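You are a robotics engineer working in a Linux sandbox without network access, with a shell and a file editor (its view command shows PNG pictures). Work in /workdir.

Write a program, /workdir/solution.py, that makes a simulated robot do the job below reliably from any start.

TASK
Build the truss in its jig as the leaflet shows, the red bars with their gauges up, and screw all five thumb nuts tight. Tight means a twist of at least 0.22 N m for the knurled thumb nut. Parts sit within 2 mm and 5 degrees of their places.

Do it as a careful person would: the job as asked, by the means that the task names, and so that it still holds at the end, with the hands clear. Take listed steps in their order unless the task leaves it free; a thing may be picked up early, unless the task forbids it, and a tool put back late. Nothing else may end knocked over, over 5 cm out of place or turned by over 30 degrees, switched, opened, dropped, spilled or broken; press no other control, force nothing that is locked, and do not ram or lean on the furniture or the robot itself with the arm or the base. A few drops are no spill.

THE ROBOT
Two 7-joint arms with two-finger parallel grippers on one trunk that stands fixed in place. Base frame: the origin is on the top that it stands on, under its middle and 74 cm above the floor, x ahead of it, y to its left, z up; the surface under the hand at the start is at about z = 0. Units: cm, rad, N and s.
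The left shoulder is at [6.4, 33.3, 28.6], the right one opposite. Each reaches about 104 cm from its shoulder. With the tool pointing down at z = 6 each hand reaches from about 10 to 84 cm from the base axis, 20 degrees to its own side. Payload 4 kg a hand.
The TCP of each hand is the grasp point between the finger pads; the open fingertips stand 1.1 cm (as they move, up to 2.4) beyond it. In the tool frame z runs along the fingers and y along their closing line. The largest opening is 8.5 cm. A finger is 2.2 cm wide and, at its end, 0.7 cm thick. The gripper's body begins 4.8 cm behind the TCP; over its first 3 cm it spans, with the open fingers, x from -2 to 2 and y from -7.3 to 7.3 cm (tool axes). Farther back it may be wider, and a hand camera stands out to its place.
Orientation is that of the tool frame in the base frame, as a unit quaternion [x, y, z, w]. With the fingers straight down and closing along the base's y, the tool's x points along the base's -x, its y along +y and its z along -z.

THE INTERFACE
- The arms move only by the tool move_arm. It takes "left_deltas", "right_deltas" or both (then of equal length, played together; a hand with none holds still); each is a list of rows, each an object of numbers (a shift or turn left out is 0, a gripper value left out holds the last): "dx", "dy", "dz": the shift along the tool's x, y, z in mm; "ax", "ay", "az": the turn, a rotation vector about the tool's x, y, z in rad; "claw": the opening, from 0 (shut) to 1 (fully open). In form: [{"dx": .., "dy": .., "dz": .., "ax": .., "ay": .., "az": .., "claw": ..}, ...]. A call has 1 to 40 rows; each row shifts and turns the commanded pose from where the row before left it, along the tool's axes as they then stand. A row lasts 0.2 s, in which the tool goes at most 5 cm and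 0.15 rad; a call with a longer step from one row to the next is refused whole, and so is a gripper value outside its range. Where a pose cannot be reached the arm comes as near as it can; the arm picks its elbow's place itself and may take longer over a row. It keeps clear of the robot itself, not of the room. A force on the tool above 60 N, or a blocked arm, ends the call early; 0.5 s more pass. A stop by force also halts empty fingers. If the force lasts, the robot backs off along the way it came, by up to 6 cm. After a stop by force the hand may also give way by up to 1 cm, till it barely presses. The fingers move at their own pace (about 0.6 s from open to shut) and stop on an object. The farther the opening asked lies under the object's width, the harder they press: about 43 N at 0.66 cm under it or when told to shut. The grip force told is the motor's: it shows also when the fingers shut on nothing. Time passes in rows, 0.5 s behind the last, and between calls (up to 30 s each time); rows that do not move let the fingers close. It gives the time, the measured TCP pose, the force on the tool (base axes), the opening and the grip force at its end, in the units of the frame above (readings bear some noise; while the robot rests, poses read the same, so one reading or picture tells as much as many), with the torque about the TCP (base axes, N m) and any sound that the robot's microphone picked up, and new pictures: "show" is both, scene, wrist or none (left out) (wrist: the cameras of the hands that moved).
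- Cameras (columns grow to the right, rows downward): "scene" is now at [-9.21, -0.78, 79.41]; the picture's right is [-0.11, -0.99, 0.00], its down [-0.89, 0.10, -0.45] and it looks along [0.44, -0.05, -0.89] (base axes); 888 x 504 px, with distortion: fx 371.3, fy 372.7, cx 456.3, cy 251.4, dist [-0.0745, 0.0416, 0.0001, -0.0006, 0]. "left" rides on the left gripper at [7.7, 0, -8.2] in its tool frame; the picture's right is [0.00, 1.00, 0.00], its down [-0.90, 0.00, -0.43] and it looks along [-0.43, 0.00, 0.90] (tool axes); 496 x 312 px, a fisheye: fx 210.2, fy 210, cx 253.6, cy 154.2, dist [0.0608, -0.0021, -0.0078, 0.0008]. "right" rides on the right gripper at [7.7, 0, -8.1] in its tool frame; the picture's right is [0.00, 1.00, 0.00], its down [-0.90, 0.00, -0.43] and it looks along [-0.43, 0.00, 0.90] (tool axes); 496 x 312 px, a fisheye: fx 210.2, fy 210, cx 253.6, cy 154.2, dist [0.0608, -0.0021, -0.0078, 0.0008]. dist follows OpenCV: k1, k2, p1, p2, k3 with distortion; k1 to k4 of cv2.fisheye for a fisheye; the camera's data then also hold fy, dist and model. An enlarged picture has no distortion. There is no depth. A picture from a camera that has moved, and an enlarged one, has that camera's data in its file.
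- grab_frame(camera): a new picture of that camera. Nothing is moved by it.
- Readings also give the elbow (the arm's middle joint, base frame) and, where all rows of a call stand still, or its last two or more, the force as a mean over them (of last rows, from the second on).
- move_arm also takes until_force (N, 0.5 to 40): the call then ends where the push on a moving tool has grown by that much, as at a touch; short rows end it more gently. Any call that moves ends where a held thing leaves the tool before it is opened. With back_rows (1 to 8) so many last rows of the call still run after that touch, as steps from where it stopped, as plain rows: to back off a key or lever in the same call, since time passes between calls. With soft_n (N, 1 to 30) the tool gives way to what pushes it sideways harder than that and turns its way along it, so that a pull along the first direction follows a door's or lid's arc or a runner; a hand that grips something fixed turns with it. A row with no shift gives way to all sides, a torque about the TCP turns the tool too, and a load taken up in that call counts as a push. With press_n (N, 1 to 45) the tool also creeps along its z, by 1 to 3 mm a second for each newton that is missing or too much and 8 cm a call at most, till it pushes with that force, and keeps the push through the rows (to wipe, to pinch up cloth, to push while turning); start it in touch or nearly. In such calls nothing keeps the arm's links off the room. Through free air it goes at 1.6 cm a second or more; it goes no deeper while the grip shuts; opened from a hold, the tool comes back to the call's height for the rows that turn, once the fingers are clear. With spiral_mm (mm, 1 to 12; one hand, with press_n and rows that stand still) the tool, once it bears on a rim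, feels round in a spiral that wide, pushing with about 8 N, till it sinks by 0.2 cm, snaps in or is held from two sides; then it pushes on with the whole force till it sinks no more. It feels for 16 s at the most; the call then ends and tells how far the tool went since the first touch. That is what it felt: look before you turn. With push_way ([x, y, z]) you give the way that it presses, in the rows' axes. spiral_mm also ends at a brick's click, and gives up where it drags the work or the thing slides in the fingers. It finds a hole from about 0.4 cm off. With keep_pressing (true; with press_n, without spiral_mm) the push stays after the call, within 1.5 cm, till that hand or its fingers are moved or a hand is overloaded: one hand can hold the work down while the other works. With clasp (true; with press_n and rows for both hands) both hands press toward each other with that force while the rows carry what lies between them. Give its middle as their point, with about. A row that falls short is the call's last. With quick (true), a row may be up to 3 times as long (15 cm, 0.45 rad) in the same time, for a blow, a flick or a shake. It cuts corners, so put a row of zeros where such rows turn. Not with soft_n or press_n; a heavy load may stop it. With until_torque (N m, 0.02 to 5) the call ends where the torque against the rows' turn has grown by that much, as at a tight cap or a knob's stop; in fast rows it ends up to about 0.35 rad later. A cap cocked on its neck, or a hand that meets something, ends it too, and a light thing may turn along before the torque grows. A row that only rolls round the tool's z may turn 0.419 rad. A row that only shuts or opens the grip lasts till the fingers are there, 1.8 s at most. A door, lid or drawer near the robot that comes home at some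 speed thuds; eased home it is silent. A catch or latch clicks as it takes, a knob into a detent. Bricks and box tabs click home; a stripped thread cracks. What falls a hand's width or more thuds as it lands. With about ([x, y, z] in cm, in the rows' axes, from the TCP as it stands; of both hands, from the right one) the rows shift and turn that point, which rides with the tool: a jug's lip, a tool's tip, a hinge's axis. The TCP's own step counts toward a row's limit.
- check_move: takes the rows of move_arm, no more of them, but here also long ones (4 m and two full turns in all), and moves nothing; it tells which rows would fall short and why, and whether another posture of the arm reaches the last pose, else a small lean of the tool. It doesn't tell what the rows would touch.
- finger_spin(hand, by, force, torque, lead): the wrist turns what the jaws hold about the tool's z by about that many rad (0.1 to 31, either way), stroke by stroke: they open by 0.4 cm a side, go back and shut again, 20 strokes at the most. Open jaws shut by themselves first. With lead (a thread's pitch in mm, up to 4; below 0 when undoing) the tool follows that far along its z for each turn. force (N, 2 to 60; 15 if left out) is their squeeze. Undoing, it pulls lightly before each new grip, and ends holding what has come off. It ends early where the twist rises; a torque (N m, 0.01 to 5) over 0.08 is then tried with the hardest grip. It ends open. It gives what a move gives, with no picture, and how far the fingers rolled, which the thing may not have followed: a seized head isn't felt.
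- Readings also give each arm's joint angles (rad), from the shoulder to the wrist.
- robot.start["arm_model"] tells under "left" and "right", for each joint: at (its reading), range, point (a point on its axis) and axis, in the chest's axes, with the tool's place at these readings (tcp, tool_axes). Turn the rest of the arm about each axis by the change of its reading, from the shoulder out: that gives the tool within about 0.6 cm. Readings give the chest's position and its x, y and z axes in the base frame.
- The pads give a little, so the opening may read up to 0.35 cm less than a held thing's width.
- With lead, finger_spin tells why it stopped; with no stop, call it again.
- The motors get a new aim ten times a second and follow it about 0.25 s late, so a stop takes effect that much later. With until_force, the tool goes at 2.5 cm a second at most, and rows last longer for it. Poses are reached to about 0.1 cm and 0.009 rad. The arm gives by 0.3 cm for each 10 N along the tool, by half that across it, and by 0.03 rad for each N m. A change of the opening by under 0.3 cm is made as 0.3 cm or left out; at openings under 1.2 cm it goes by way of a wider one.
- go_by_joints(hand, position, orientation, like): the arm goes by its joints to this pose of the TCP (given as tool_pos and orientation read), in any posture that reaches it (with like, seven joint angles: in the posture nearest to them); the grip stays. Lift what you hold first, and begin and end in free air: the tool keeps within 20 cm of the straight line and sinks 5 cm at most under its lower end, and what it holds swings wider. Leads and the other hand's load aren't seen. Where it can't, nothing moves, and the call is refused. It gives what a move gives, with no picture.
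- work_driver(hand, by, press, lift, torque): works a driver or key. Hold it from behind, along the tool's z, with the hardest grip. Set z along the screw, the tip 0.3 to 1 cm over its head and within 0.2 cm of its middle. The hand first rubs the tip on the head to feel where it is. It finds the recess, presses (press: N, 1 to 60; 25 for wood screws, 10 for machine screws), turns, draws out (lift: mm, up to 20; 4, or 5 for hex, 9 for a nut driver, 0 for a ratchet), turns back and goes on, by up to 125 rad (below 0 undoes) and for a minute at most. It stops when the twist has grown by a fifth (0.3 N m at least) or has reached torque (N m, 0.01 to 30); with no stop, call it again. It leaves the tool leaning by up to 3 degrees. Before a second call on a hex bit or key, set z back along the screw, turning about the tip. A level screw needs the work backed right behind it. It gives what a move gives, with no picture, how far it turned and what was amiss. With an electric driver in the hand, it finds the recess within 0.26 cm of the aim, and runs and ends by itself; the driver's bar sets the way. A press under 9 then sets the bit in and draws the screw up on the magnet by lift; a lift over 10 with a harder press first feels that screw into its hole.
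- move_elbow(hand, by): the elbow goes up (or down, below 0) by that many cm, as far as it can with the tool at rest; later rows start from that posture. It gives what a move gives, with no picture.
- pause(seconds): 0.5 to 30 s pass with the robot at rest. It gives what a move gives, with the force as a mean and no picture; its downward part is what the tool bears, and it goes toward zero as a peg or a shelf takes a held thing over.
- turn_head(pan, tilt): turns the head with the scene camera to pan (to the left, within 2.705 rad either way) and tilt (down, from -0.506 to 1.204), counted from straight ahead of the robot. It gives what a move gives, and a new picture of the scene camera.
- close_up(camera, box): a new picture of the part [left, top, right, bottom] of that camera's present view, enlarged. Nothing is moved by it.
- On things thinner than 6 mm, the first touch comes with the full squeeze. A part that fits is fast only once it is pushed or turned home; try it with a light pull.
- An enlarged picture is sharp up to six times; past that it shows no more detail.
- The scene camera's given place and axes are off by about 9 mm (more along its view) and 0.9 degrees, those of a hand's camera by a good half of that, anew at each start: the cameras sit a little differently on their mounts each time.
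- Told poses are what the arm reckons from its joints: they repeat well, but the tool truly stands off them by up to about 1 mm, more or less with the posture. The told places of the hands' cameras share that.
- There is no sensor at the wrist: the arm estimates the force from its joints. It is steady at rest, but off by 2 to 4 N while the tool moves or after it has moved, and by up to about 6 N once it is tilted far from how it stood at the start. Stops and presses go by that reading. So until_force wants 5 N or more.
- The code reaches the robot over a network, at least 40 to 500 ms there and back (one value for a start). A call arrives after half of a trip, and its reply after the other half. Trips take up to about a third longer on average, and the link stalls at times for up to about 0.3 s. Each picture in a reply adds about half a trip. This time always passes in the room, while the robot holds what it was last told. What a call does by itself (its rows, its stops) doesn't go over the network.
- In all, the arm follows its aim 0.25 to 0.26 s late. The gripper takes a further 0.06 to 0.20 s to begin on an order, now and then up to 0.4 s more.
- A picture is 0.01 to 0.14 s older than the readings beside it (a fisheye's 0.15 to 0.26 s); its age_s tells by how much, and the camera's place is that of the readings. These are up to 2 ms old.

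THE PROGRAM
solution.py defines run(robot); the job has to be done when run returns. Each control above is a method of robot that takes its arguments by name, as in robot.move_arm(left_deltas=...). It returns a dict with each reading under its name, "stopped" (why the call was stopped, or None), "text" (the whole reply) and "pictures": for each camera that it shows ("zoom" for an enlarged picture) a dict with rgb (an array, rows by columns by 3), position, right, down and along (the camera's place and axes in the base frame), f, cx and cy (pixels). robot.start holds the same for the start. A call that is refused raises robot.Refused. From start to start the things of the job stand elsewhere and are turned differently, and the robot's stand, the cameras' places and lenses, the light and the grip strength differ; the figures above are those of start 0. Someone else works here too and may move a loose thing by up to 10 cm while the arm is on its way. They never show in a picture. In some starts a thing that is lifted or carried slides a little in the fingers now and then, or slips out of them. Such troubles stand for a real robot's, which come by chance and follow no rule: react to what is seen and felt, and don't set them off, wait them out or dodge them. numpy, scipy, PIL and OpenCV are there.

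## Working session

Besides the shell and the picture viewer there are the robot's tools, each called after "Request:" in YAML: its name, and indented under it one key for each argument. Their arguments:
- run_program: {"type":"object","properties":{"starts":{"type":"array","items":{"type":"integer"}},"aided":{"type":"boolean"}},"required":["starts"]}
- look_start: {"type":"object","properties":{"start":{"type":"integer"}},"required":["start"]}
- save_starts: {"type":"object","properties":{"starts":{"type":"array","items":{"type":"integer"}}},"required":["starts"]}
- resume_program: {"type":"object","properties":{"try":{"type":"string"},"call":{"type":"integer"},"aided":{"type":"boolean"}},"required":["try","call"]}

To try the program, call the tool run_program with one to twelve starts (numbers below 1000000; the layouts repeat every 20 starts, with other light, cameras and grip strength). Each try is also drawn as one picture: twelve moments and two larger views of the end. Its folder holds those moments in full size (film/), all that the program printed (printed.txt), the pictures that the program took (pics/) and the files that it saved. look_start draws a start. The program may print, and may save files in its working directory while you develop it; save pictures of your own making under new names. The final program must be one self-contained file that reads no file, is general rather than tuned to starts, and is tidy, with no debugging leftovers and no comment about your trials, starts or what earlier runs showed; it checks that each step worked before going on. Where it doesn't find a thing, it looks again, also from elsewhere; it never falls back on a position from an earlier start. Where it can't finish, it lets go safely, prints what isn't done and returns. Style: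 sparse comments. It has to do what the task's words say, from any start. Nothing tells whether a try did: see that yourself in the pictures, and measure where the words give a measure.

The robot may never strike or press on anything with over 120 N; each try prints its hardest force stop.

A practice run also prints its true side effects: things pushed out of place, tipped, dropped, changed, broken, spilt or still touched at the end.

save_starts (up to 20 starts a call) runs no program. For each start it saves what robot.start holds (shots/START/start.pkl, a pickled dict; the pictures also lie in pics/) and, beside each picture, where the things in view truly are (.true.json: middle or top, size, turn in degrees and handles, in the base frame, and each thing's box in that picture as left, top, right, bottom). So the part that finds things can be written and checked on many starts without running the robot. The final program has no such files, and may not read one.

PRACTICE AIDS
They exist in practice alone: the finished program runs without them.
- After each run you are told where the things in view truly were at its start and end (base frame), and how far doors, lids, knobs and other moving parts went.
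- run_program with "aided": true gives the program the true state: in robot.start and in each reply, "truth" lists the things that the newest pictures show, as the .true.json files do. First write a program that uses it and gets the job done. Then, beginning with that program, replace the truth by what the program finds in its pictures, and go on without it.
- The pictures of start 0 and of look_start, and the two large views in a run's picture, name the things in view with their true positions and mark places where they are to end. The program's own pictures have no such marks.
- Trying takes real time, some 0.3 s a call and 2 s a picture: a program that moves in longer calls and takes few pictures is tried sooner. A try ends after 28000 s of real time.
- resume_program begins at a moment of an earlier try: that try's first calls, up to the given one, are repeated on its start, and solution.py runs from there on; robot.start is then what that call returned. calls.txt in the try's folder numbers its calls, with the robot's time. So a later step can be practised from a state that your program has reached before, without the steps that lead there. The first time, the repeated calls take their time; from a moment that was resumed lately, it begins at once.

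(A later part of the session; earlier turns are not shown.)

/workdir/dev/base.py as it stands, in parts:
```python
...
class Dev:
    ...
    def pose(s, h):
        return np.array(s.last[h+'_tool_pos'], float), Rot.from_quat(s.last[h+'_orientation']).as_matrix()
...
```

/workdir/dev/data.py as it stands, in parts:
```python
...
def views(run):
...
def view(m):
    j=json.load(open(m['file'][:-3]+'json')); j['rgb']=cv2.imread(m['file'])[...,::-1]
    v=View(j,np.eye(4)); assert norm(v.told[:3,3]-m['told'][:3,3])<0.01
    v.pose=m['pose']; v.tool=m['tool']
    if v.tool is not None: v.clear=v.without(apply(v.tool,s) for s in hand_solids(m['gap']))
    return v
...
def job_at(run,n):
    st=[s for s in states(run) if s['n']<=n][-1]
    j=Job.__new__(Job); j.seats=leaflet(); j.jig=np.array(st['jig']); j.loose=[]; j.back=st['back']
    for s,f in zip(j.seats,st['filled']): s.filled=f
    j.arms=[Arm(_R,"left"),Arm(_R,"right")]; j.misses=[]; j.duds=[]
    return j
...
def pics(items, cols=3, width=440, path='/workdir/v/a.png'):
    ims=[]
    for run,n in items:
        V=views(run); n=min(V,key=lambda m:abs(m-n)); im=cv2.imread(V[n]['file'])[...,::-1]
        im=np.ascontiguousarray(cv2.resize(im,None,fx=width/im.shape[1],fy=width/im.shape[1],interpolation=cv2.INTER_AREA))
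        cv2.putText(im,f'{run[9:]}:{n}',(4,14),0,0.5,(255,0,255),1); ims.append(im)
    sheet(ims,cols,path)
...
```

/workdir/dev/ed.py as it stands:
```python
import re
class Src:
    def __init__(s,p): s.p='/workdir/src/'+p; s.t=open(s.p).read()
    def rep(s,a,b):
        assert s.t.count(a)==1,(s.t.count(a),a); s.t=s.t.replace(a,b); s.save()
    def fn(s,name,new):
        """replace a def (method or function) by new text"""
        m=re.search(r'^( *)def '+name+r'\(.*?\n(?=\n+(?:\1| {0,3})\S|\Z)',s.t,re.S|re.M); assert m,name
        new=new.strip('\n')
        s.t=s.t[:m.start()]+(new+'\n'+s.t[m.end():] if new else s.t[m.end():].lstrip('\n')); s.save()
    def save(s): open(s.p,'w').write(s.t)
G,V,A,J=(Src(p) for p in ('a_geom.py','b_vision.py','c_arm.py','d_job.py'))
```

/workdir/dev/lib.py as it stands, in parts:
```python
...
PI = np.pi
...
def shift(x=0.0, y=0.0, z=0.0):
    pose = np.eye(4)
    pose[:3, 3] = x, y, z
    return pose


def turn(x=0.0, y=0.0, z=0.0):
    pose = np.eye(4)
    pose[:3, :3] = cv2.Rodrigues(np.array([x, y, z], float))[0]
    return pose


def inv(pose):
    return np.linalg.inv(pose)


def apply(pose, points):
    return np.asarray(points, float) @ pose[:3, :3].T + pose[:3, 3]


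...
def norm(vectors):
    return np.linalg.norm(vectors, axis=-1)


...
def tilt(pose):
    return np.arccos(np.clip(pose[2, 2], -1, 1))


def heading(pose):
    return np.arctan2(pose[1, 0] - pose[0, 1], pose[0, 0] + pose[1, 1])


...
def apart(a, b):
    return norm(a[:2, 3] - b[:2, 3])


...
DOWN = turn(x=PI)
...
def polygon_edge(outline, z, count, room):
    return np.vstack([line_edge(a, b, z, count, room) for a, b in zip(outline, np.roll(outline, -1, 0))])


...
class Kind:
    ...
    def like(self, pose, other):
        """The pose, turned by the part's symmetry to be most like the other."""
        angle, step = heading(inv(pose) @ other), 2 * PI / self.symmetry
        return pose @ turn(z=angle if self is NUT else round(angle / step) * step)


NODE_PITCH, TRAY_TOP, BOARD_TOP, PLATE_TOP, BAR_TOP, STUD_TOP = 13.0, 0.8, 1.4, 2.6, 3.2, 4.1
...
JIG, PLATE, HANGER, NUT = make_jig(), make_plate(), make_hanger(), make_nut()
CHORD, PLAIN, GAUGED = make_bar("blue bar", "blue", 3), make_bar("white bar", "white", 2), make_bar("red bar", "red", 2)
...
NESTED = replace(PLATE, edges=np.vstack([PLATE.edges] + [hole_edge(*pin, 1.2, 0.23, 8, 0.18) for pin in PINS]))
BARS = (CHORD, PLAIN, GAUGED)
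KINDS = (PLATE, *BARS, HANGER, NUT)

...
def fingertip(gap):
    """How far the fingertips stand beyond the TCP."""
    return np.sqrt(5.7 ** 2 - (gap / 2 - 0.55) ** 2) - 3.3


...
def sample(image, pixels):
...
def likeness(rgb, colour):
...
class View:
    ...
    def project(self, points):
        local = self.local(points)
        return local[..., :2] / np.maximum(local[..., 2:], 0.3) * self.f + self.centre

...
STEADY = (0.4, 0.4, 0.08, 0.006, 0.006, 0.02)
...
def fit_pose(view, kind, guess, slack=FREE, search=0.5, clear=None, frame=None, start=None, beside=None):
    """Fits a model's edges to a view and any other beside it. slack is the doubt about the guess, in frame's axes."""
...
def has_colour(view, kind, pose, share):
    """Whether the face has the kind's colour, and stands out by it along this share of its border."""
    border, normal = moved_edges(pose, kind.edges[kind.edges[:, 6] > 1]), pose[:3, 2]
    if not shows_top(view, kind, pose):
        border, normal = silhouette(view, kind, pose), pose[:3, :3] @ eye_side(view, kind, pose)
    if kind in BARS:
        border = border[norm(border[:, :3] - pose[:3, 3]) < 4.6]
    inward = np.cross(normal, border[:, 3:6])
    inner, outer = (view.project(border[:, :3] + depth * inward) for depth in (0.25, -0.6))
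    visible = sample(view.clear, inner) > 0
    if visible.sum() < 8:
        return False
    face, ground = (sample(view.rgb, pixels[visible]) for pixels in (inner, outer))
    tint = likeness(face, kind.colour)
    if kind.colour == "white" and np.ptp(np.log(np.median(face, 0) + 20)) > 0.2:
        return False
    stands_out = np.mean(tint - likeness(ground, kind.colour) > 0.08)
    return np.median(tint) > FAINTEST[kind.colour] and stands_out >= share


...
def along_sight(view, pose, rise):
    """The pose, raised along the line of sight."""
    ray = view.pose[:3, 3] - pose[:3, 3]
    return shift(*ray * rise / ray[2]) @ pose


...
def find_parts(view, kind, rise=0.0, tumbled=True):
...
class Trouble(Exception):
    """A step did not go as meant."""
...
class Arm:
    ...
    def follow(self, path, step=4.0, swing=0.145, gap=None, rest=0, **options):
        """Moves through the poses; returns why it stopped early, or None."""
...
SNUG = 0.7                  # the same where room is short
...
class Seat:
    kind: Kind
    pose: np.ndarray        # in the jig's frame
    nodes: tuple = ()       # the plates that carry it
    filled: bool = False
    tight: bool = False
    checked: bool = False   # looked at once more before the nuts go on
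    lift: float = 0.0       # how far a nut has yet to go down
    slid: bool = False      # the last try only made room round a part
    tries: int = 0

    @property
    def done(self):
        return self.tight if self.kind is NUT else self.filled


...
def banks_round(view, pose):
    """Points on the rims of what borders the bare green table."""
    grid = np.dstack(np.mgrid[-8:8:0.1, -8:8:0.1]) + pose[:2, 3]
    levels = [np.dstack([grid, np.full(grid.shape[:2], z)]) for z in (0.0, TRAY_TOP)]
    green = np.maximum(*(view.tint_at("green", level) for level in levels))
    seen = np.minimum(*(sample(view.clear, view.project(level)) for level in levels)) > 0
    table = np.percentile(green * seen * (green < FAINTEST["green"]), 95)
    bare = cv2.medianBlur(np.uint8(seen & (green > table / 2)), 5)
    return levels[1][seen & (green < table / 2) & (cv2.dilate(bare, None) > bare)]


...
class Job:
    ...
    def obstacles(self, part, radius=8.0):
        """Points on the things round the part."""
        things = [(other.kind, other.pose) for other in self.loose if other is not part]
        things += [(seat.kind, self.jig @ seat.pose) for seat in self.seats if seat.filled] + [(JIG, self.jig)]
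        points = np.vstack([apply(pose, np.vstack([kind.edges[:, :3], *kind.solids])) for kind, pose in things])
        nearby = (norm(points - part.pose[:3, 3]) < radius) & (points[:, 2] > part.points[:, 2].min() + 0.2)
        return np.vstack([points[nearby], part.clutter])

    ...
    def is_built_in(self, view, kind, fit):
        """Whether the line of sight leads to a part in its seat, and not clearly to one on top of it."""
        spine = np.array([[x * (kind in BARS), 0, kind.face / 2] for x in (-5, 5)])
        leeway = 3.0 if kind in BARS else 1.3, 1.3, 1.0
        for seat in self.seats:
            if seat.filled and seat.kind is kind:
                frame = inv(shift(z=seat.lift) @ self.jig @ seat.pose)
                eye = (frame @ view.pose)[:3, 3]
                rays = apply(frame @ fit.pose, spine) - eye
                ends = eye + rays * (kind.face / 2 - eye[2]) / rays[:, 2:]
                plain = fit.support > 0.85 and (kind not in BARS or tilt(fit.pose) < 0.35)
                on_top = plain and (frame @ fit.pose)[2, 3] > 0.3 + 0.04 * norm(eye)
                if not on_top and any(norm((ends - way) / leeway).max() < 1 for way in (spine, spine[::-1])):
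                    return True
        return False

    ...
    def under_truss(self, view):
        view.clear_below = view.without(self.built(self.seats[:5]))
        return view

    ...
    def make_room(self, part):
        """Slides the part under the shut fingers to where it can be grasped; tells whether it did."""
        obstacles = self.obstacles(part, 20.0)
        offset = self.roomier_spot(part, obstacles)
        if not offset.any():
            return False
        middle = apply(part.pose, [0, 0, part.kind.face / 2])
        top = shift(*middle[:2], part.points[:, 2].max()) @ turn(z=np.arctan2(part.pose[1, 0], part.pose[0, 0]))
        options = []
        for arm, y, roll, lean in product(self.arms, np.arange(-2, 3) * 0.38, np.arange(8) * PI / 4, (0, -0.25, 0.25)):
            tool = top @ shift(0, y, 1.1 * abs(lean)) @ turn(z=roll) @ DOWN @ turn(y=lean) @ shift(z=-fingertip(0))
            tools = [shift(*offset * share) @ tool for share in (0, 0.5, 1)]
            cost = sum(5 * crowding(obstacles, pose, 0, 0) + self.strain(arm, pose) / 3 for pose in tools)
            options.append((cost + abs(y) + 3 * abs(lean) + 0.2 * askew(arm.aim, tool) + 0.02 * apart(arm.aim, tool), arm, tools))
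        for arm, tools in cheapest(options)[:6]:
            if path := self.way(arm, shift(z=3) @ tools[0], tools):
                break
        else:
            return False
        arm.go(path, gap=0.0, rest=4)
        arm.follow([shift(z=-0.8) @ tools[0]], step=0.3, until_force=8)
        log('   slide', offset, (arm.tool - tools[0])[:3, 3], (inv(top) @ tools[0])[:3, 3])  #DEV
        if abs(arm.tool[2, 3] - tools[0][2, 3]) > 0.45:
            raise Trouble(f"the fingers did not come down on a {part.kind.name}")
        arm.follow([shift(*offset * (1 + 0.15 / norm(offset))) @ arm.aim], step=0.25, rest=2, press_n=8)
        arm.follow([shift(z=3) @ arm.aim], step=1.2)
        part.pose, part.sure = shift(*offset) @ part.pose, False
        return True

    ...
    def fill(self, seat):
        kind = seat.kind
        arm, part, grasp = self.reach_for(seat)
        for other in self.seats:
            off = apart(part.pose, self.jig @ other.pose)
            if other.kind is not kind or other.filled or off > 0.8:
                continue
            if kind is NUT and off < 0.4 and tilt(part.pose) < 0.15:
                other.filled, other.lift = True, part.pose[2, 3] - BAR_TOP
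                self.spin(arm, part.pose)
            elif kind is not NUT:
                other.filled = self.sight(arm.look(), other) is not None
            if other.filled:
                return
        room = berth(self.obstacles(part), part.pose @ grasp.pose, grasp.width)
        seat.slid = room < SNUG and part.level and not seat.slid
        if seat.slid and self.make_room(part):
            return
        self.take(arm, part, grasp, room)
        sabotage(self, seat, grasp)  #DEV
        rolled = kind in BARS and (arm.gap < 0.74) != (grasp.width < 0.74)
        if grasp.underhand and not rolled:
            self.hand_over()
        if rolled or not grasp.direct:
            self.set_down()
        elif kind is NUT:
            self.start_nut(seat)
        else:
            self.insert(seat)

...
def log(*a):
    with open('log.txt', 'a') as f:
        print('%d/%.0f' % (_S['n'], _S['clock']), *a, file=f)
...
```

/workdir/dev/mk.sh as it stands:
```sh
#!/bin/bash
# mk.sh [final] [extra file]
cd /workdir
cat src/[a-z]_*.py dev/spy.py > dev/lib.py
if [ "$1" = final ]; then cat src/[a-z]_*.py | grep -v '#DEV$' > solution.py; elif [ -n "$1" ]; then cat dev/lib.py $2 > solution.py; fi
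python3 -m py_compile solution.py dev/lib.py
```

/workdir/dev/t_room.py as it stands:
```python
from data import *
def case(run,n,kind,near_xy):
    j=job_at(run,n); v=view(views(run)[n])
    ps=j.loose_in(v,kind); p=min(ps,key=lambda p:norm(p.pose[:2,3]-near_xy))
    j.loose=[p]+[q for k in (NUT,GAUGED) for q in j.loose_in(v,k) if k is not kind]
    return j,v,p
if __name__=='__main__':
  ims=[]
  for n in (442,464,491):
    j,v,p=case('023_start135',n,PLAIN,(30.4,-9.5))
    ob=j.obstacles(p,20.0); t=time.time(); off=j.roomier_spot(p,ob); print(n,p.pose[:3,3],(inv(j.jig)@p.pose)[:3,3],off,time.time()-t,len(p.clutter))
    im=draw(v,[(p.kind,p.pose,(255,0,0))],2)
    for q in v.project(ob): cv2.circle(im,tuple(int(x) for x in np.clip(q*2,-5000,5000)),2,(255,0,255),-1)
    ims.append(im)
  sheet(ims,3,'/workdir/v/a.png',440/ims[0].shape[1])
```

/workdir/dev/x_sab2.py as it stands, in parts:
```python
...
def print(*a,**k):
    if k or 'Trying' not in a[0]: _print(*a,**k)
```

View /workdir/v/a.png

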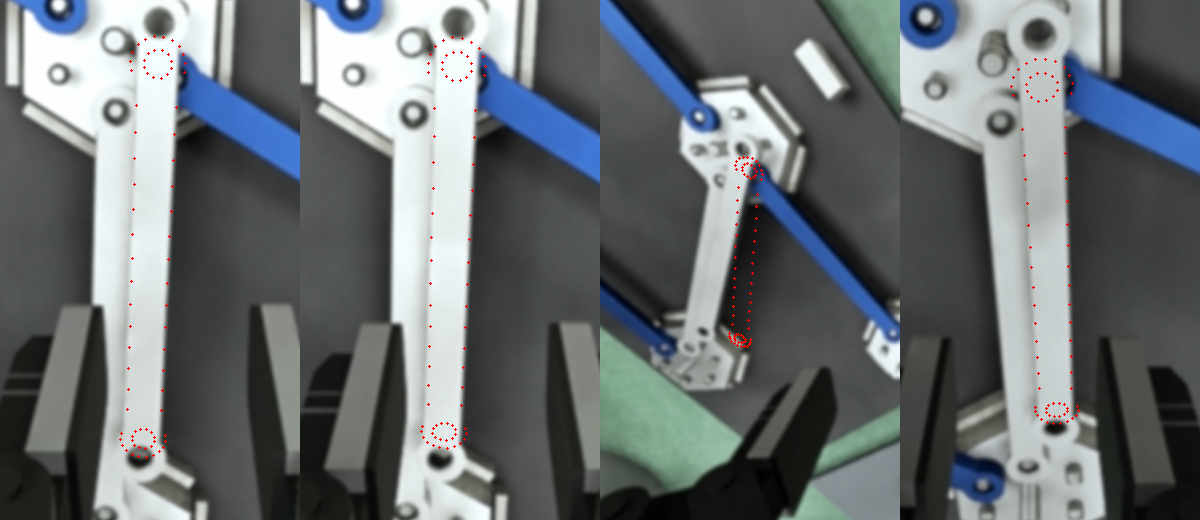

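```bash
cd /workdir/dev && cat > e.py <<'E'
from ed import *
J.rep('''        leeway = 3.0 if kind in BARS else 1.3, 1.3, 1.0
''','''        leeway = (3.0, 0.45 + 0.01 * view.pose[2, 3], 1.0) if kind in BARS else 1.3
''')
V.rep('''    stands_out = np.mean(tint - likeness(ground, kind.colour) > 0.08)
''','''    covered = sample(view.clear, outer[visible]) > sample(view.clear_below, outer[visible])
    stands_out = np.mean((tint - likeness(ground, kind.colour) > 0.08) | covered)
''')
J.rep('''    """Points on the rims of what borders the bare green table."""
''','''    """Points on what borders the bare green table, closest along its rims."""
''')
J.rep('''    return levels[1][seen & (green < table / 2) & (cv2.dilate(bare, None) > bare)]
''','''    chosen = cv2.dilate(bare, None)
    chosen[::4, ::4] = 1
    return levels[1][seen & (green < table / 2) & (chosen > bare)]
''')
J.rep('''        points = np.vstack([apply(pose, np.vstack([kind.edges[:, :3], *kind.solids])) for kind, pose in things])
''','''        points = [apply(pose, np.vstack([kind.edges[:, :3], *kind.solids])) for kind, pose in things]
        points = np.vstack([*points, apply(self.jig, BOARD_RIM)])
''')
G.rep('''BARS = (CHORD, PLAIN, GAUGED)
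''','''BOARD_RIM = np.vstack([polygon_edge(JIG.outline - inset * np.sign(JIG.outline), BOARD_TOP, 50, 0)[:, :3]
                       for inset in (0.0, 0.4, 0.8, 1.2)])
BARS = (CHORD, PLAIN, GAUGED)
''')
J.rep('''        for arm, y, roll, lean in product(self.arms, np.arange(-2, 3) * 0.38, np.arange(8) * PI / 4, (0, -0.25, 0.25)):
            tool = top @ shift(0, y, 1.1 * abs(lean)) @ turn(z=roll) @ DOWN @ turn(y=lean) @ shift(z=-fingertip(0))
''','''        for arm, x, roll, lean in product(self.arms, np.arange(-2, 3) * 0.38, np.arange(4) * PI / 2, (0, -0.25, 0.25)):
            contact = shift(np.sign(lean) if lean else x, 0, -fingertip(0))
            tool = top @ turn(z=roll) @ DOWN @ turn(y=lean) @ contact
''')
J.rep("cost + abs(y) + 3 * abs(lean) + 0.2","cost + abs(x) + 12 * abs(lean) + 0.2")
J.rep('''        if abs(arm.tool[2, 3] - tools[0][2, 3]) > 0.45:
            raise Trouble(f"the fingers did not come down on a {part.kind.name}")
        arm.follow([shift(*offset * (1 + 0.15 / norm(offset))) @ arm.aim], step=0.25, rest=2, press_n=8)
        arm.follow([shift(z=3) @ arm.aim], step=1.2)
''','''        landed = abs(arm.tool[2, 3] - tools[0][2, 3]) < 0.45
        if landed:
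            arm.follow([shift(*offset * (1 + 0.15 / norm(offset))) @ arm.aim], step=0.25, rest=2, press_n=8)
        arm.follow([shift(z=3) @ arm.aim], step=1.2)
        if not landed:
            raise Trouble(f"the fingers did not come down on a {part.kind.name}")
''')
J.rep('''    slid: bool = False      # the last try only made room round a part
''','''    slides: int = 0         # tries in a row that only made room round a part
''')
J.rep('''        seat.slid = room < SNUG and part.level and not seat.slid
        if seat.slid and self.make_room(part):
            return
''','''        seat.slides += 1
        if room < SNUG - 0.6 * (seat.slides - 1) and part.level and self.make_room(part):
            return
        seat.slides = 0
''')
E
python3 e.py && ./mk.sh && OMP_NUM_THREADS=1 python3 t_room.py && python3 -c "
from data import *
for lean in (-0.25,0.25):
    t=DOWN@turn(y=lean)@shift(np.sign(lean),0,-fingertip(0)); print(apply(t,[[-1.1,0,fingertip(0)],[1.1,0,fingertip(0)]]))
"; cd ..; awk '$2=="seat"{s=$3} s==4' runs/023_start135/log.txt | grep -v "runs on\|options" | cut -c1-140 | sed -n '3,45p'
```

```text
442 [ 30.367 -10.623   0.148] [-19.011  -1.803   0.148] [4.362 1.286] 2.543966770172119 649
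464 [30.386 -9.075  0.212] [-17.464  -1.861   0.212] [4.546 0.113] 1.8819618225097656 384
491 [31.42  -9.032  0.101] [-17.447  -2.896   0.101] [-4.851 -2.964] 1.7017741203308105 388
[[-2.035  0.     0.52 ]
 [ 0.097 -0.    -0.025]]
[[-0.097 -0.    -0.025]
 [ 2.035  0.     0.52 ]]
156/343 seat 4 gusset plate
161/385   found gusset plate [28.156  8.425  3.208] 0.17 0.93
166/398 TROUBLE a gusset plate is not where it was seen
169/410 seat 4 gusset plate
174/448   found gusset plate [28.503  9.077  3.844] 0.38 0.93
179/460 TROUBLE a gusset plate is not where it was seen
182/476 seat 4 gusset plate
190/524   found gusset plate [16.886  2.061  3.321] 0.49 0.95
191/524    check: left hand would fall short: row 1 (row 1: joint 1 at its end (1 is at the shoulder); short by 8.2 cm and 0.035 rad; anothe
192/524    check: left hand would fall short: row 1, 2 (row 1: joint 1 at its end (1 is at the shoulder); short by 6.5 cm and 0.035 rad; ano
193/524    check: left hand would fall short: row 1, 2, 3 (row 1: joint 1 at its end (1 is at the shoulder); short by 11.3 cm and 0.122 rad;
193/524   no way left [16.886  2.061 12.321] [32.783 -1.232 12.321  0.185 -0.    -0.   ]
193/524   straighten [2.939, -0.428, 1.546, 2.281, 0.541, 0.944, -0.651]
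199/542 TROUBLE a gusset plate is not where it was seen
202/552 seat 4 gusset plate
207/594   found gusset plate [27.816 20.545  3.544] 0.17 0.93
212/607 TROUBLE a gusset plate is not where it was seen
215/617 seat 4 gusset plate
223/664   found gusset plate [17.115  1.622  2.91 ] 0.22 0.95
228/676 TROUBLE a gusset plate is not where it was seen
231/683 seat 4 gusset plate
242/731   found gusset plate [18.435  1.393  3.879] 0.16 0.95
242/731   found gusset plate [28.135 -3.906  3.768] 0.37 0.97
245/738    look 0.87 [29.052 -5.501  4.058] [ 0.917 -1.596  0.289] [-0.286 -0.066  0.019] 0.08
248/750    aside (0.81, array([28.398, -4.409,  1.523]), 0.05)
248/750 TROUBLE a gusset plate does not show from another side
251/771 seat 4 gusset plate
262/821   found gusset plate [28.743 -4.402  3.477] 0.29 0.95
267/834    look 0.93 [28.18  -4.905  2.712] [-0.563 -0.504 -0.765] [0.21  0.617 0.061] 0.437
270/844    aside (0.84, array([28.252, -4.714,  1.586]), 0.14)
270/844 TROUBLE a gusset plate does not show from another side
273/860 seat 4 gusset plate
282/897    check: left hand would fall short: row 1, 2 (row 1: joint 1 at its end (1 is at the shoulder); short by 2.5 cm and 0.227 rad; ano
283/897    check: left hand would fall short: row 1, 2 (row 1: joint 1 at its end (1 is at the shoulder); short by 2.5 cm and 0.227 rad; ano
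284/897    check: left hand would fall short: row 1, 2, 3 (row 1: joint 1 at its end (1 is at the shoulder); short by 12.0 cm and 0.122 rad;
284/897   no way left [21.87  -0.145 18.   ] [36.735 -1.124 18.     0.975 -0.    -0.   ]
284/897   straighten [2.927, -0.286, 1.663, 2.285, 0.38, 0.864, -0.429]
289/914   found gusset plate [28.124 -3.895  3.745] 0.37 0.97
292/920    look 0.87 [18.725  0.419  3.292] [-9.399  4.314 -0.454] [-0.458 -0.137 -0.017] 0.112
297/939    look 0.93 [28.311 -4.915  2.524] [ 9.586 -5.334 -0.768] [-0.247  0.243  0.029] 0.386
301/947 TROUBLE a gusset plate is not where it was seen
304/954 seat 4 gusset plate
318/1008   found gusset plate [19.276  1.017  3.302] 0.06 0.88
```

```bash
cd /workdir; awk '$2=="seat"{s=$3} s==4' runs/023_start135/log.txt | grep -v "runs on\|options\|check:" | cut -c1-140 | sed -n '1,2p;38,60p'; grep "SABOTAGE\|left the tool \[" runs/023_start135/log.txt | head -4; echo; awk '$2=="seat"{s=$3} s==4' runs/023_start137/log.txt | grep -v "runs on\|options\|check:\|seat\|TROUBLE a gusset plate is not" | cut -c1-140 | head -40;  grep "SABOTAGE\|left the tool \[" runs/023_start137/log.txt | head -4
```

```text
148/326 seat 4 gusset plate
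153/336 TROUBLE a gusset plate is not where it was seen
304/954 seat 4 gusset plate
318/1008   found gusset plate [19.276  1.017  3.302] 0.06 0.88
318/1008   straighten [-1.918, 0.415, -1.52, 1.78, 0.422, 1.356, -0.494]
325/1032 TROUBLE a gusset plate is not where it was seen
328/1041 seat 4 gusset plate
351/1113   found gusset plate [19.406 47.893  0.428] 0.24 1.0
354/1120    look 0.98 [19.631 47.901  0.456] [0.226 0.007 0.028] [-0.017 -0.03   0.013] 0.25
357/1125   grip left 4.4 32.3 [-0.002 -0.051 -0.049] [-1.7, 1.0, 1.7] [-0.761, 0.517, 0.103, 2.485, -0.159, 0.295, 1.986]
360/1131    hold 0.98 0.68 [ 0.028 -0.006 -0.039] [-0.002  0.     0.007] gap 4.4 free 1.0 0.01
360/1131    jig 0.94 0.22 [ 0.002  0.202 -0.03 ] [-0.004 -0.002 -0.   ]
361/1135    pre [0.014 0.024 0.873] [ 0.005 -0.002 -0.003]
362/1138    low [ 0.024 -0.046 -0.007] [-0.002 -0.004 -0.001] [-1.0, 1.8, 16.5] [1.148, 0.497, 0.003, 2.447, 0.197, 0.365, 0.202]
362/1138    height -0.01
368/1144    jig 0.96 0.16 [ 0.009  0.081 -0.019] [-0.004  0.003 -0.001]
368/1144    sight 0.92 1.0 0.01 0.01 [ 0.003 -0.003 -0.01 ] 0.005 free 0.9 0.07 of 4
104/208 SABOTAGE 13 23 3 gusset plate [20.86 11.34  8.92]
122/262 SABOTAGE 2 10 3 gusset plate [21.12  7.07  8.97]
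433/1258 SABOTAGE 6 16 8 white bar [28.55 -6.05  8.99]

150/337   found gusset plate [39.085  2.198  3.448] 0.5 0.95
153/346    look 0.88 [28.003  0.836  3.043] [-11.082  -1.362  -0.405] [-0.449  0.105 -0.024] 0.091
165/405   found gusset plate [38.457  2.099  3.852] 0.35 0.97
165/405   found gusset plate [15.248  0.217  3.561] 0.08 0.9
178/481   found gusset plate [38.437  2.115  3.865] 0.34 0.97
183/499    look 0.97 [38.615  2.187  2.949] [ 0.178  0.072 -0.916] [-0.074  0.133 -0.057] 0.274
186/512   grip right 3.52 0.0 [-0.013 -0.001 -0.042] [-0.5, 0.5, 0.7] [0.782, 0.82, 0.18, 1.525, -0.387, 1.028, 1.738]
186/512 TROUBLE the fingers did not close on a gusset plate
196/559   found gusset plate [38.469  2.093  3.824] 0.34 0.97
200/575    look 0.95 [28.917  1.926  3.646] [-9.552 -0.166 -0.179] [-0.329  0.18   0.01 ] 0.102
203/583    look 0.93 [26.656  1.961  2.73 ] [-2.262  0.035 -0.916] [-0.118 -0.184 -0.031] 0.14
206/590    look 0.9 [26.559  2.398  3.89 ] [-0.097  0.436  1.16 ] [ 0.048  0.136 -0.006] 0.082
209/598   grip right 3.52 0.1 [-0.015 -0.027  0.015] [-0.7, 0.2, 2.4] [1.412, 0.642, 0.457, 1.918, -0.309, 0.702, 0.344]
209/598 TROUBLE the fingers did not close on a gusset plate
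219/640   found gusset plate [38.457  2.12   3.833] 0.35 0.97
219/640   straighten [1.079, -0.243, 1.679, 1.838, 0.251, 1.286, -0.269]
225/662    look 0.95 [28.934  1.96   3.7  ] [-9.523 -0.16  -0.134] [-0.324 -0.203  0.009] 0.102
228/668    look 0.87 [26.689  1.987  2.787] [-2.245  0.027 -0.913] [ 0.099 -0.195 -0.023] 0.145
231/678    aside (0.84, array([26.22 ,  1.145,  1.489]), 0.03)
231/678 TROUBLE a gusset plate does not show from another side
239/735   found gusset plate [38.463  2.11   3.831] 0.35 0.97
243/752    look 0.95 [28.931  1.944  3.677] [-9.532 -0.166 -0.153] [-0.332 -0.194  0.007] 0.106
255/810   found gusset plate [39.127  1.606  3.221] 0.28 0.95
258/820    look 0.88 [27.969  1.355  3.071] [-11.158  -0.251  -0.15 ] [0.319 0.131 0.009] 0.097
271/886   found gusset plate [38.424  1.239  3.894] 0.33 0.95
271/886   straighten [2.985, -0.607, 1.925, 1.932, 0.656, 1.079, 0.333]
276/910    look 0.87 [38.692  1.431  3.065] [ 0.268  0.192 -0.829] [0.115 0.001 0.059] 0.279
279/915    aside (0.86, array([39.04 ,  1.877,  1.653]), 0.13)
279/915 TROUBLE a gusset plate does not show from another side
290/986   found gusset plate [20.633 10.923  5.325] 0.3 0.93
290/986   found gusset plate [25.814  1.14   2.772] 0.38 0.95
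305/1043   found gusset plate [20.634 10.905  5.341] 0.31 0.92
305/1043   straighten [2.786, -0.241, 1.787, 2.265, 0.318, 0.846, -0.342]
310/1061    look 0.86 [25.851  2.667  4.763] [ 5.216 -8.238 -0.578] [-0.139  0.302  0.064] 0.078
313/1071    look 0.92 [16.608 -0.428  4.766] [-9.242 -3.095  0.002] [ 0.1    0.004 -0.015] 0.023
313/1071    level [16.652 -0.458  4.802]
316/1081    look 0.92 [14.055 -0.928  3.33 ] [-2.597 -0.47  -1.472] [0.064 0.13  0.014] 0.146
319/1086    look 0.86 [14.484 -1.374  3.94 ] [ 0.429 -0.446  0.61 ] [-0.063 -0.133 -0.002] 0.004
322/1094    aside (0.84, array([13.254,  0.07 ,  1.522]), 0.03)
322/1094 TROUBLE a gusset plate does not show from another side
70/140 SABOTAGE 7 20 1 gusset plate [31.39 19.98  9.02]
460/1499 SABOTAGE 4 13 5 blue bar [27.34 -6.08  8.99]
542/1645 SABOTAGE 15 16 6 blue bar [32.09  1.57  8.98]
651/1849 SABOTAGE 8 12 7 blue bar [24.87 12.27  9.02]
```

```bash
cd /workdir/dev && cat > t_b.py <<'E'
from data import *
for run,rng in (('023_start135',(156,320)),('023_start137',(148,322))):
  V=views(run)
  for n in [n for n in V if rng[0]<=n<=rng[1] and V[n]['tool'] is not None][::3]:
    j=job_at(run,n); v=j.under_truss(view(V[n]))
    for f in [f for r in (0,2) for f in find_parts(v,PLATE,r)]:
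        if j.is_built_in(v,PLATE,f): continue
        s=min([s for s in j.seats[:5] if s.filled],key=lambda s:norm(v.project(apply(j.jig@s.pose,[0,0,1]))-v.project(apply(f.pose,[0,0,1]))))
        g=[fit_pose(v,k,j.jig@s.pose,(0.15,0.15,0.03,0.003,0.003,0.03),0.25) for k in (NESTED,)]
        inner=replace(PLATE,edges=NESTED.edges[NESTED.edges[:,6]<1])
        print(run[-3:],n,round(f.support,2),f.pose[:3,3],round(tilt(f.pose),2),'off',round(apart(along_sight(v,f.pose,1.4-f.pose[2,3]),j.jig@s.pose),2),'yaw',round(heading(inv(j.jig@s.pose)@PLATE.like(f.pose,j.jig@s.pose)),2),'seat',[(round(x.support,2),round(x.seen,2)) for x in g],round(norm(v.pose[:3,3]-f.pose[:3,3])))
E
time OMP_NUM_THREADS=1 python3 t_b.py
```

```text
135 161 0.93 [28.156  8.425  3.208] 0.17 off 0.23 yaw -0.0 seat [(1.0, 1.0)] 23
135 174 0.93 [28.503  9.077  3.844] 0.38 off 0.64 yaw 0.02 seat [(1.0, 1.0)] 22
135 239 0.97 [17.272  1.391  3.179] 0.39 off 0.39 yaw 0.03 seat [(1.0, 1.0)] 23
135 262 0.92 [18.078  1.424  3.334] 0.15 off 0.1 yaw 0.02 seat [(1.0, 1.0)] 25
135 262 0.95 [28.743 -4.402  3.477] 0.29 off 0.27 yaw 0.02 seat [(1.0, 1.0)] 23
135 289 0.97 [28.124 -3.895  3.745] 0.37 off 0.61 yaw -0.02 seat [(1.0, 1.0)] 22
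135 297 0.93 [28.311 -4.915  2.524] 0.39 off 0.5 yaw -0.03 seat [(1.0, 1.0)] 19
135 297 0.98 [27.33   6.272  4.458] 0.01 off 0.55 yaw 0.01 seat [(1.0, 1.0)] 19
135 297 0.93 [28.107 -4.087  3.072] 0.25 off 0.35 yaw 0.02 seat [(1.0, 1.0)] 18
135 309 0.93 [28.053  9.274  3.94 ] 0.37 off 0.63 yaw -0.01 seat [(1.0, 1.0)] 22
135 318 0.88 [19.276  1.017  3.302] 0.06 off 0.76 yaw -0.04 seat [(1.0, 0.9)] 34
137 150 0.95 [39.085  2.198  3.448] 0.5 off 0.62 yaw 0.04 seat [(1.0, 1.0)] 23
137 170 0.98 [38.588  2.23   3.102] 0.29 off 0.42 yaw -0.02 seat [(1.0, 1.0)] 19
137 183 0.97 [38.615  2.187  2.949] 0.27 off 0.4 yaw -0.01 seat [(1.0, 1.0)] 19
137 183 0.93 [27.543  1.618  3.5  ] 0.17 off 0.34 yaw -0.03 seat [(1.0, 1.0)] 21
137 183 0.98 [38.595  2.215  3.058] 0.29 off 0.42 yaw -0.02 seat [(1.0, 1.0)] 19
137 225 0.95 [28.848  1.944  3.619] 0.1 off 0.7 yaw 0.05 seat [(1.0, 0.5)] 23
137 239 0.97 [38.463  2.11   3.831] 0.35 off 0.5 yaw 0.03 seat [(1.0, 1.0)] 23
137 247 0.97 [26.731  2.074  2.94 ] 0.17 off 0.36 yaw 0.05 seat [(1.0, 1.0)] 19
137 247 0.9 [20.377 11.71   3.014] 0.15 off 0.32 yaw 0.03 seat [(1.0, 1.0)] 20
137 247 0.93 [15.399  1.591  2.853] 0.06 off 1.05 yaw -0.0 seat [(1.0, 0.9)] 25
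137 276 0.9 [39.458  1.643  2.643] 0.32 off 0.43 yaw -0.03 seat [(1.0, 1.0)] 20
137 290 0.93 [20.633 10.923  5.325] 0.3 off 0.3 yaw -0.04 seat [(1.0, 1.0)] 23
137 290 0.95 [25.814  1.14   2.772] 0.38 off 0.52 yaw -0.05 seat [(1.0, 1.0)] 24
137 302 0.93 [39.088  1.573  3.258] 0.28 off 0.38 yaw -0.03 seat [(1.0, 1.0)] 23
real	1m1.418s
user	1m0.605s
sys	0m0.161s
```

```bash
cd /workdir/dev && cat > e.py <<'E'
from ed import *
J.fn('is_built_in','''    def is_built_in(self, view, kind, fit):
        """Whether the line of sight leads to a part in its seat, and not clearly to one on top of it."""
        spine = np.array([[x * (kind in BARS), 0, kind.face / 2] for x in (-5, 5)])
        leeway = (3.0, 0.45 + 0.01 * view.pose[2, 3], 1.0) if kind in BARS else 1.3
        plain = fit.support > 0.85 and (kind not in BARS or tilt(fit.pose) < 0.35)
        for seat in (seat for seat in self.seats if seat.filled and seat.kind is kind):
            seated = shift(z=seat.lift) @ self.jig @ seat.pose
            eye, pose = (inv(seated) @ view.pose)[:3, 3], inv(seated) @ fit.pose
            rays = apply(pose, spine) - eye
            ends = eye + rays * (kind.face / 2 - eye[2]) / rays[:, 2:]
            if any(norm((ends - way) / leeway).max() < 1 for way in (spine, spine[::-1])):
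                higher = plain and pose[2, 3] > 0.3 + 0.04 * norm(eye)
                return not higher or fit_pose(view, NESTED if kind is PLATE else kind, seated, STEADY, 0.25).support > 0.88
        return False
''')
E
python3 e.py && ./mk.sh && time OMP_NUM_THREADS=1 python3 t_b.py; ls ../runs | grep 215; grep -h "found\|look" ../runs/01[89]_start215/log.txt ../runs/02*_start215/log.txt 2>/dev/null | cut -c1-120 | head
```

```text
017_start215
real	0m52.487s
user	0m52.298s
sys	0m0.111s
```

```bash
cd /workdir/dev && n=$(grep -n "left the tool \[" ../runs/017_start215/log.txt | tail -1 | cut -d: -f1); sed -n "$n,\$p" ../runs/017_start215/log.txt | cut -c1-120 | head -8; cat > t_b.py <<'E'
from data import *
import re
run='017_start215'
L=[l for l in open(f'../runs/{run}/log.txt') if 'left the tool [' in l]; n0=int(L[-1].split('/')[0])
V=views(run)
for n in [n for n in V if n0<=n<=n0+45]:
    j=job_at(run,n); v=j.under_truss(view(V[n]))
    for f in [f for r in (0,2) for f in find_parts(v,NUT,r)]:
        if f.pose[2,3]>4: print(n,round(f.support,2),f.pose[:3,3],round(tilt(f.pose),2),j.is_built_in(v,NUT,f),round(norm(v.pose[:3,3]-f.pose[:3,3])))
E
time OMP_NUM_THREADS=1 python3 t_b.py
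```

```text
655/2061    stop stopped in row 7 (right hand): the held thing left the tool []
655/2061 TROUBLE the right arm stopped: stopped in row 7 (right hand): the held thing left the tool; the commanded pose 
661/2070   found thumb nut [17.633  0.244  3.769] 2.01 0.76
670/2093 seat 17 thumb nut
675/2106 TROUBLE a thumb nut is not where it was seen
678/2114 seat 17 thumb nut
698/2152   found thumb nut [17.458  1.1    4.802] 0.04 0.88
698/2152   options 234 [(1.96, 'right', 0.09, 0.61), (1.98, 'right', 0.0, 0.0), (2.06, 'left', 0.09, 0.61)]
661 0.95 [17.208  1.197  4.807] 0.02 True 78
664 0.75 [17.434  1.363  5.634] 2.93 False 29
667 0.74 [17.203  2.912  5.656] 2.06 True 23
670 0.88 [17.354  1.209  4.842] 0.01 False 22
674 0.98 [17.279  1.199  4.883] 0.01 False 18
678 0.96 [17.228  1.199  4.76 ] 0.02 True 78
679 0.96 [17.218  1.198  4.787] 0.02 True 78
680 0.96 [17.22   1.197  4.779] 0.02 True 78
689 0.89 [17.336  1.197  4.793] 0.02 False 22
695 0.75 [17.082  1.292  4.326] 0.07 True 28
698 0.88 [17.458  1.1    4.802] 0.04 False 41
real	0m34.342s
user	0m34.207s
sys	0m0.140s
```

```bash
cd /workdir; awk '$2=="seat"{s=$3} s==8||s==9' runs/023_start137/log.txt | grep -v "runs on\|options\|check:\|seat\|level\|  jig\|  plate\|pre \|low \|stop " | cut -c1-120 | head -48; echo;  awk '$2=="seat"{s=$3} s==11' runs/023_start131/log.txt | grep -v "runs on\|check:\|seat\|level\|  jig\|  plate\|pre \|low \|stop " | cut -c1-120 | head -44
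```

```text
690/1930    look 0.92 [ 37.627 -21.002   1.848] [0.107 0.175 0.123] [0.001 0.008 0.004] 0.011
691/1932    snug 1.1 2.0
694/1936   grip right 0.88 32.6 [ 0.    -0.049 -0.063] [-1.0, -1.3, 0.4] [0.333, 0.56, -0.031, 2.21, 0.037, 0.368, -0.39
697/1940 SABOTAGE 2 21 8 white bar [ 35.14 -16.51   9.11]
697/1940 TROUBLE sabotage
703/1946   found white bar [ 37.212 -20.158   1.673] 0.01 1.0
703/1946   found white bar [ 37.554 -34.823   1.602] 0.0 1.0
706/1961    look 0.93 [ 37.307 -19.968   1.86 ] [0.095 0.189 0.187] [-0.001 -0.004  0.003] 0.01
708/1966    met [ 0.074 -0.022 -0.201]
710/1968   grip right 0.0 25.1 [ 0.052  0.007 -0.361] [-1.1, 0.3, 1.8] [0.358, 0.539, -0.045, 2.199, 0.065, 0.405, -0.37
710/1968 TROUBLE the fingers did not close on a white bar
715/1974   found white bar [ 37.206 -20.155   1.685] 0.01 1.0
715/1974   found white bar [ 37.558 -34.827   1.596] 0.0 1.0
718/1986    look 0.93 [ 37.272 -19.966   1.87 ] [0.066 0.189 0.185] [-0.001 -0.005  0.003] 0.011
719/1988    snug 1.05 2.0
722/1993   grip right 0.0 23.1 [-0.018  0.005 -0.198] [-1.5, 0.4, 4.0] [0.379, 0.517, -0.045, 2.271, 0.063, 0.353, -0.38
722/1993 TROUBLE the fingers did not close on a white bar
727/1999   found white bar [ 37.211 -20.146   1.674] 0.01 1.0
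727/1999   found white bar [ 37.556 -34.825   1.598] 0.0 1.0
730/2012    look 0.95 [ 37.274 -19.948   1.874] [0.063 0.198 0.2  ] [-0.    -0.009  0.003] 0.014
733/2017   grip right 0.0 23.1 [ 0.011  0.001 -0.204] [0.5, -0.8, 5.7] [0.396, 0.506, -0.04, 2.304, 0.059, 0.33, -0.4]
733/2017 TROUBLE the fingers did not close on a white bar
738/2024   found white bar [ 37.555 -34.825   1.598] 0.0 1.0
738/2024   found white bar [ 37.15  -20.061   1.745] 0.01 1.0
738/2024   found white bar [44.013 -2.875  4.304] 1.47 0.86
741/2037    look 0.92 [ 37.292 -19.879   1.864] [0.142 0.182 0.119] [-0.001 -0.011  0.004] 0.013
744/2042   grip right 0.0 22.7 [ 0.095  0.06  -0.241] [-2.0, -0.4, 6.2] [0.37, 0.541, -0.026, 2.203, 0.03, 0.394, -0.332
744/2042 TROUBLE the fingers did not close on a white bar
749/2049   found white bar [ 37.554 -34.824   1.601] 0.0 1.0
749/2049   found white bar [ 37.135 -19.648   1.726] 0.01 1.0
752/2065    look 0.93 [ 37.169 -19.567   2.046] [0.033 0.08  0.32 ] [-0.002 -0.03  -0.001] 0.032
755/2070   grip left 0.0 22.6 [-0.     0.138 -0.135] [0.9, 3.1, 3.2] [1.005, 0.967, -0.403, 1.365, 0.953, 0.972, -1.906]
755/2070 TROUBLE the fingers did not close on a white bar
760/2080   found white bar [ 37.554 -34.824   1.601] 0.0 1.0
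760/2080   found white bar [ 37.138 -19.383   1.614] 0.01 1.0
763/2092    look 0.93 [ 37.182 -19.162   1.891] [0.044 0.222 0.277] [-0.002 -0.007  0.003] 0.012
766/2098   grip right 0.0 26.3 [ 0.05   0.072 -0.194] [-0.5, -1.1, 5.3] [0.443, 0.513, 0.002, 2.279, 0.11, 0.271, -0.501
766/2098 TROUBLE the fingers did not close on a white bar
771/2105   found white bar [ 37.556 -34.826   1.597] 0.0 1.0
771/2105   found white bar [ 37.172 -19.933   1.608] 0.0 1.0
771/2105   found white bar [43.347 -2.93   5.232] 1.43 0.86
775/2116 TROUBLE a white bar is not where it was seen
778/2125   found white bar [ 37.56  -34.828   1.593] 0.0 1.0
778/2125   found white bar [ 37.174 -19.935   1.605] 0.0 1.0
778/2125   found white bar [43.644 -2.93   4.818] 1.44 0.85
778/2125   found white bar [ 38.548 -27.231   4.215] 1.04 0.92
781/2138    look 0.88 [ 37.209 -19.717   1.904] [0.035 0.218 0.299] [ 0.002 -0.011  0.004] 0.015
784/2150    slide [-0.39  -0.027] [ 0.056 -0.01  -0.019] [0.    0.    2.373]

425/771   options 188 [(0.62, 'right', 0.0, 0.0), (1.2, 'right', 0.09, 0.61), (1.62, 'left', 0.0, 0.0)]
428/777    look 0.96 [ 36.974 -28.47    1.922] [-0.255  0.158  0.46 ] [ 0.004  0.008 -0.005] 0.014
431/781   grip right 0.93 23.1 [0.062 0.029 0.005] [0.7, -1.5, 0.7] [-0.178, 0.583, -0.421, 2.276, 0.621, 0.391, -0.796]
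434/786 SABOTAGE 9 24 11 red bar [ 32.06 -10.98   9.03]
434/786 TROUBLE sabotage
440/792   found red bar [ 32.83  -13.866   1.158] 0.09 1.0
440/792   options 462 [(0.58, 'right', 0.0, 0.0), (0.75, 'left', 0.0, 0.0), (1.16, 'left', 0.09, 0.61)]
443/806    look 0.93 [ 32.931 -13.894   0.944] [ 0.101 -0.028 -0.214] [-0.002  0.082 -0.056] 0.009
445/810    met [-0.103 -0.012 -1.108]
445/810 TROUBLE the fingers met something beside a red bar
450/818   found red bar [ 32.845 -13.873   1.129] 0.08 1.0
450/818   options 463 [(2.41, 'right', 0.0, 1.84), (2.42, 'right', 0.0, 1.84), (2.57, 'left', 0.0, 1.84)]
453/832    look 0.92 [ 32.938 -13.931   0.816] [ 0.092 -0.058 -0.312] [-0.005  0.089 -0.053] 0.005
455/835    met [-0.097 -0.041 -1.124]
455/835 TROUBLE the fingers met something beside a red bar
460/842   found red bar [ 32.841 -13.871   1.14 ] 0.09 1.0
460/842   options 462 [(2.42, 'right', 0.0, 1.84), (2.59, 'left', 0.0, 1.84), (2.99, 'left', 0.09, 2.45)]
463/856    look 0.97 [ 32.924 -13.93    0.898] [ 0.083 -0.059 -0.242] [-0.003  0.072 -0.054] 0.015
465/860    met [-0.027 -0.035 -1.152]
465/860 TROUBLE the fingers met something beside a red bar
470/866   found red bar [ 32.831 -13.868   1.155] 0.09 1.0
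470/866   options 463 [(3.57, 'right', 0.0, 0.0), (3.74, 'left', 0.0, 0.0), (4.13, 'right', 0.0, 2.72)]
473/880    look 0.96 [ 32.945 -13.887   0.949] [ 0.113 -0.018 -0.206] [-0.002  0.077 -0.053] 0.01
475/884    met [-0.046  0.019 -1.107]
475/884 TROUBLE the fingers met something beside a red bar
480/891   found red bar [ 32.843 -13.872   1.136] 0.09 1.0
480/891   options 463 [(4.13, 'right', 0.0, 2.72), (4.13, 'right', 0.0, 2.72), (4.42, 'left', 0.0, 2.72)]
483/905    look 0.87 [ 32.921 -13.975   0.768] [ 0.078 -0.103 -0.368] [-0.005  0.095 -0.054] 0.011
486/909    aside (0.92, array([ 32.918, -13.951,   0.804]), 0.03)
486/909   options 476 [(3.84, 'right', 0.0, 2.72), (3.85, 'right', 0.0, 2.72), (4.17, 'left', 0.0, 2.72)]
489/915    trim 0.93 1.0 [ 0.005  0.    -0.006]
492/920   grip right 0.93 22.6 [0.043 0.024 0.035] [1.1, 0.3, 1.9] [0.264, 0.707, -0.585, 2.133, 0.796, 0.536, -0.152]
495/926    set down [16.144  1.902  1.651] 0.0
497/928   options 220 [(0.22, 'right', 0.0, 0.0), (0.38, 'left', 0.0, 0.0), (0.96, 'right', 0.09, 0.61)]
500/930    look 0.92 [16.057  1.838  1.303] [-0.087 -0.064 -0.348] [-0.002  0.029 -0.002] 0.03
503/935   grip right 0.87 14.2 [ 0.055 -0.011 -0.166] [0.6, -1.0, 5.0] [0.84, 0.705, -0.635, 2.11, 0.782, 0.576, -0.51]
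505/938 TROUBLE the right arm stopped: stopped in row 11 (right hand): the held thing left the tool; the commanded pose 
511/942    sight 0.3 1.0 0.17 0.0 [0.091 0.044 0.001] 0.003 free 0.3 0.27 of 11
514/949    sight 0.18 1.0 0.18 0.0 [-0.093  0.102 -0.002] 0.003 free 0.26 0.38 of 11
518/959    sight 0.2 1.0 0.11 0.0 [ 0.045 -0.015  0.   ] 0.003 free 0.29 0.37 of 11
520/964   found red bar [26.582  5.91   1.652] 0.06 0.96
521/964   options 354 [(0.34, 'left', 0.0, 0.0), (0.76, 'right', 0.0, 0.0), (0.79, 'right', 0.0, 0.0)]
524/979    look 0.92 [25.816  5.843  2.827] [-0.767 -0.067  1.174] [ 0.002 -0.115  0.017] 0.05
527/986   grip left 0.87 23.5 [-0.055 -0.023  0.056] [0.6, 1.9, 0.5] [0.763, 0.569, -0.215, 2.152, 0.211, 0.492, -0.459]
```

```bash
cd /workdir/dev; python3 -c "
from data import *
pics([('023_start137',706),('023_start137',752),('023_start137',789),('023_start131',443),('023_start131',486),('023_start133',241)],3,440)
"
```

```text
(no output)
```

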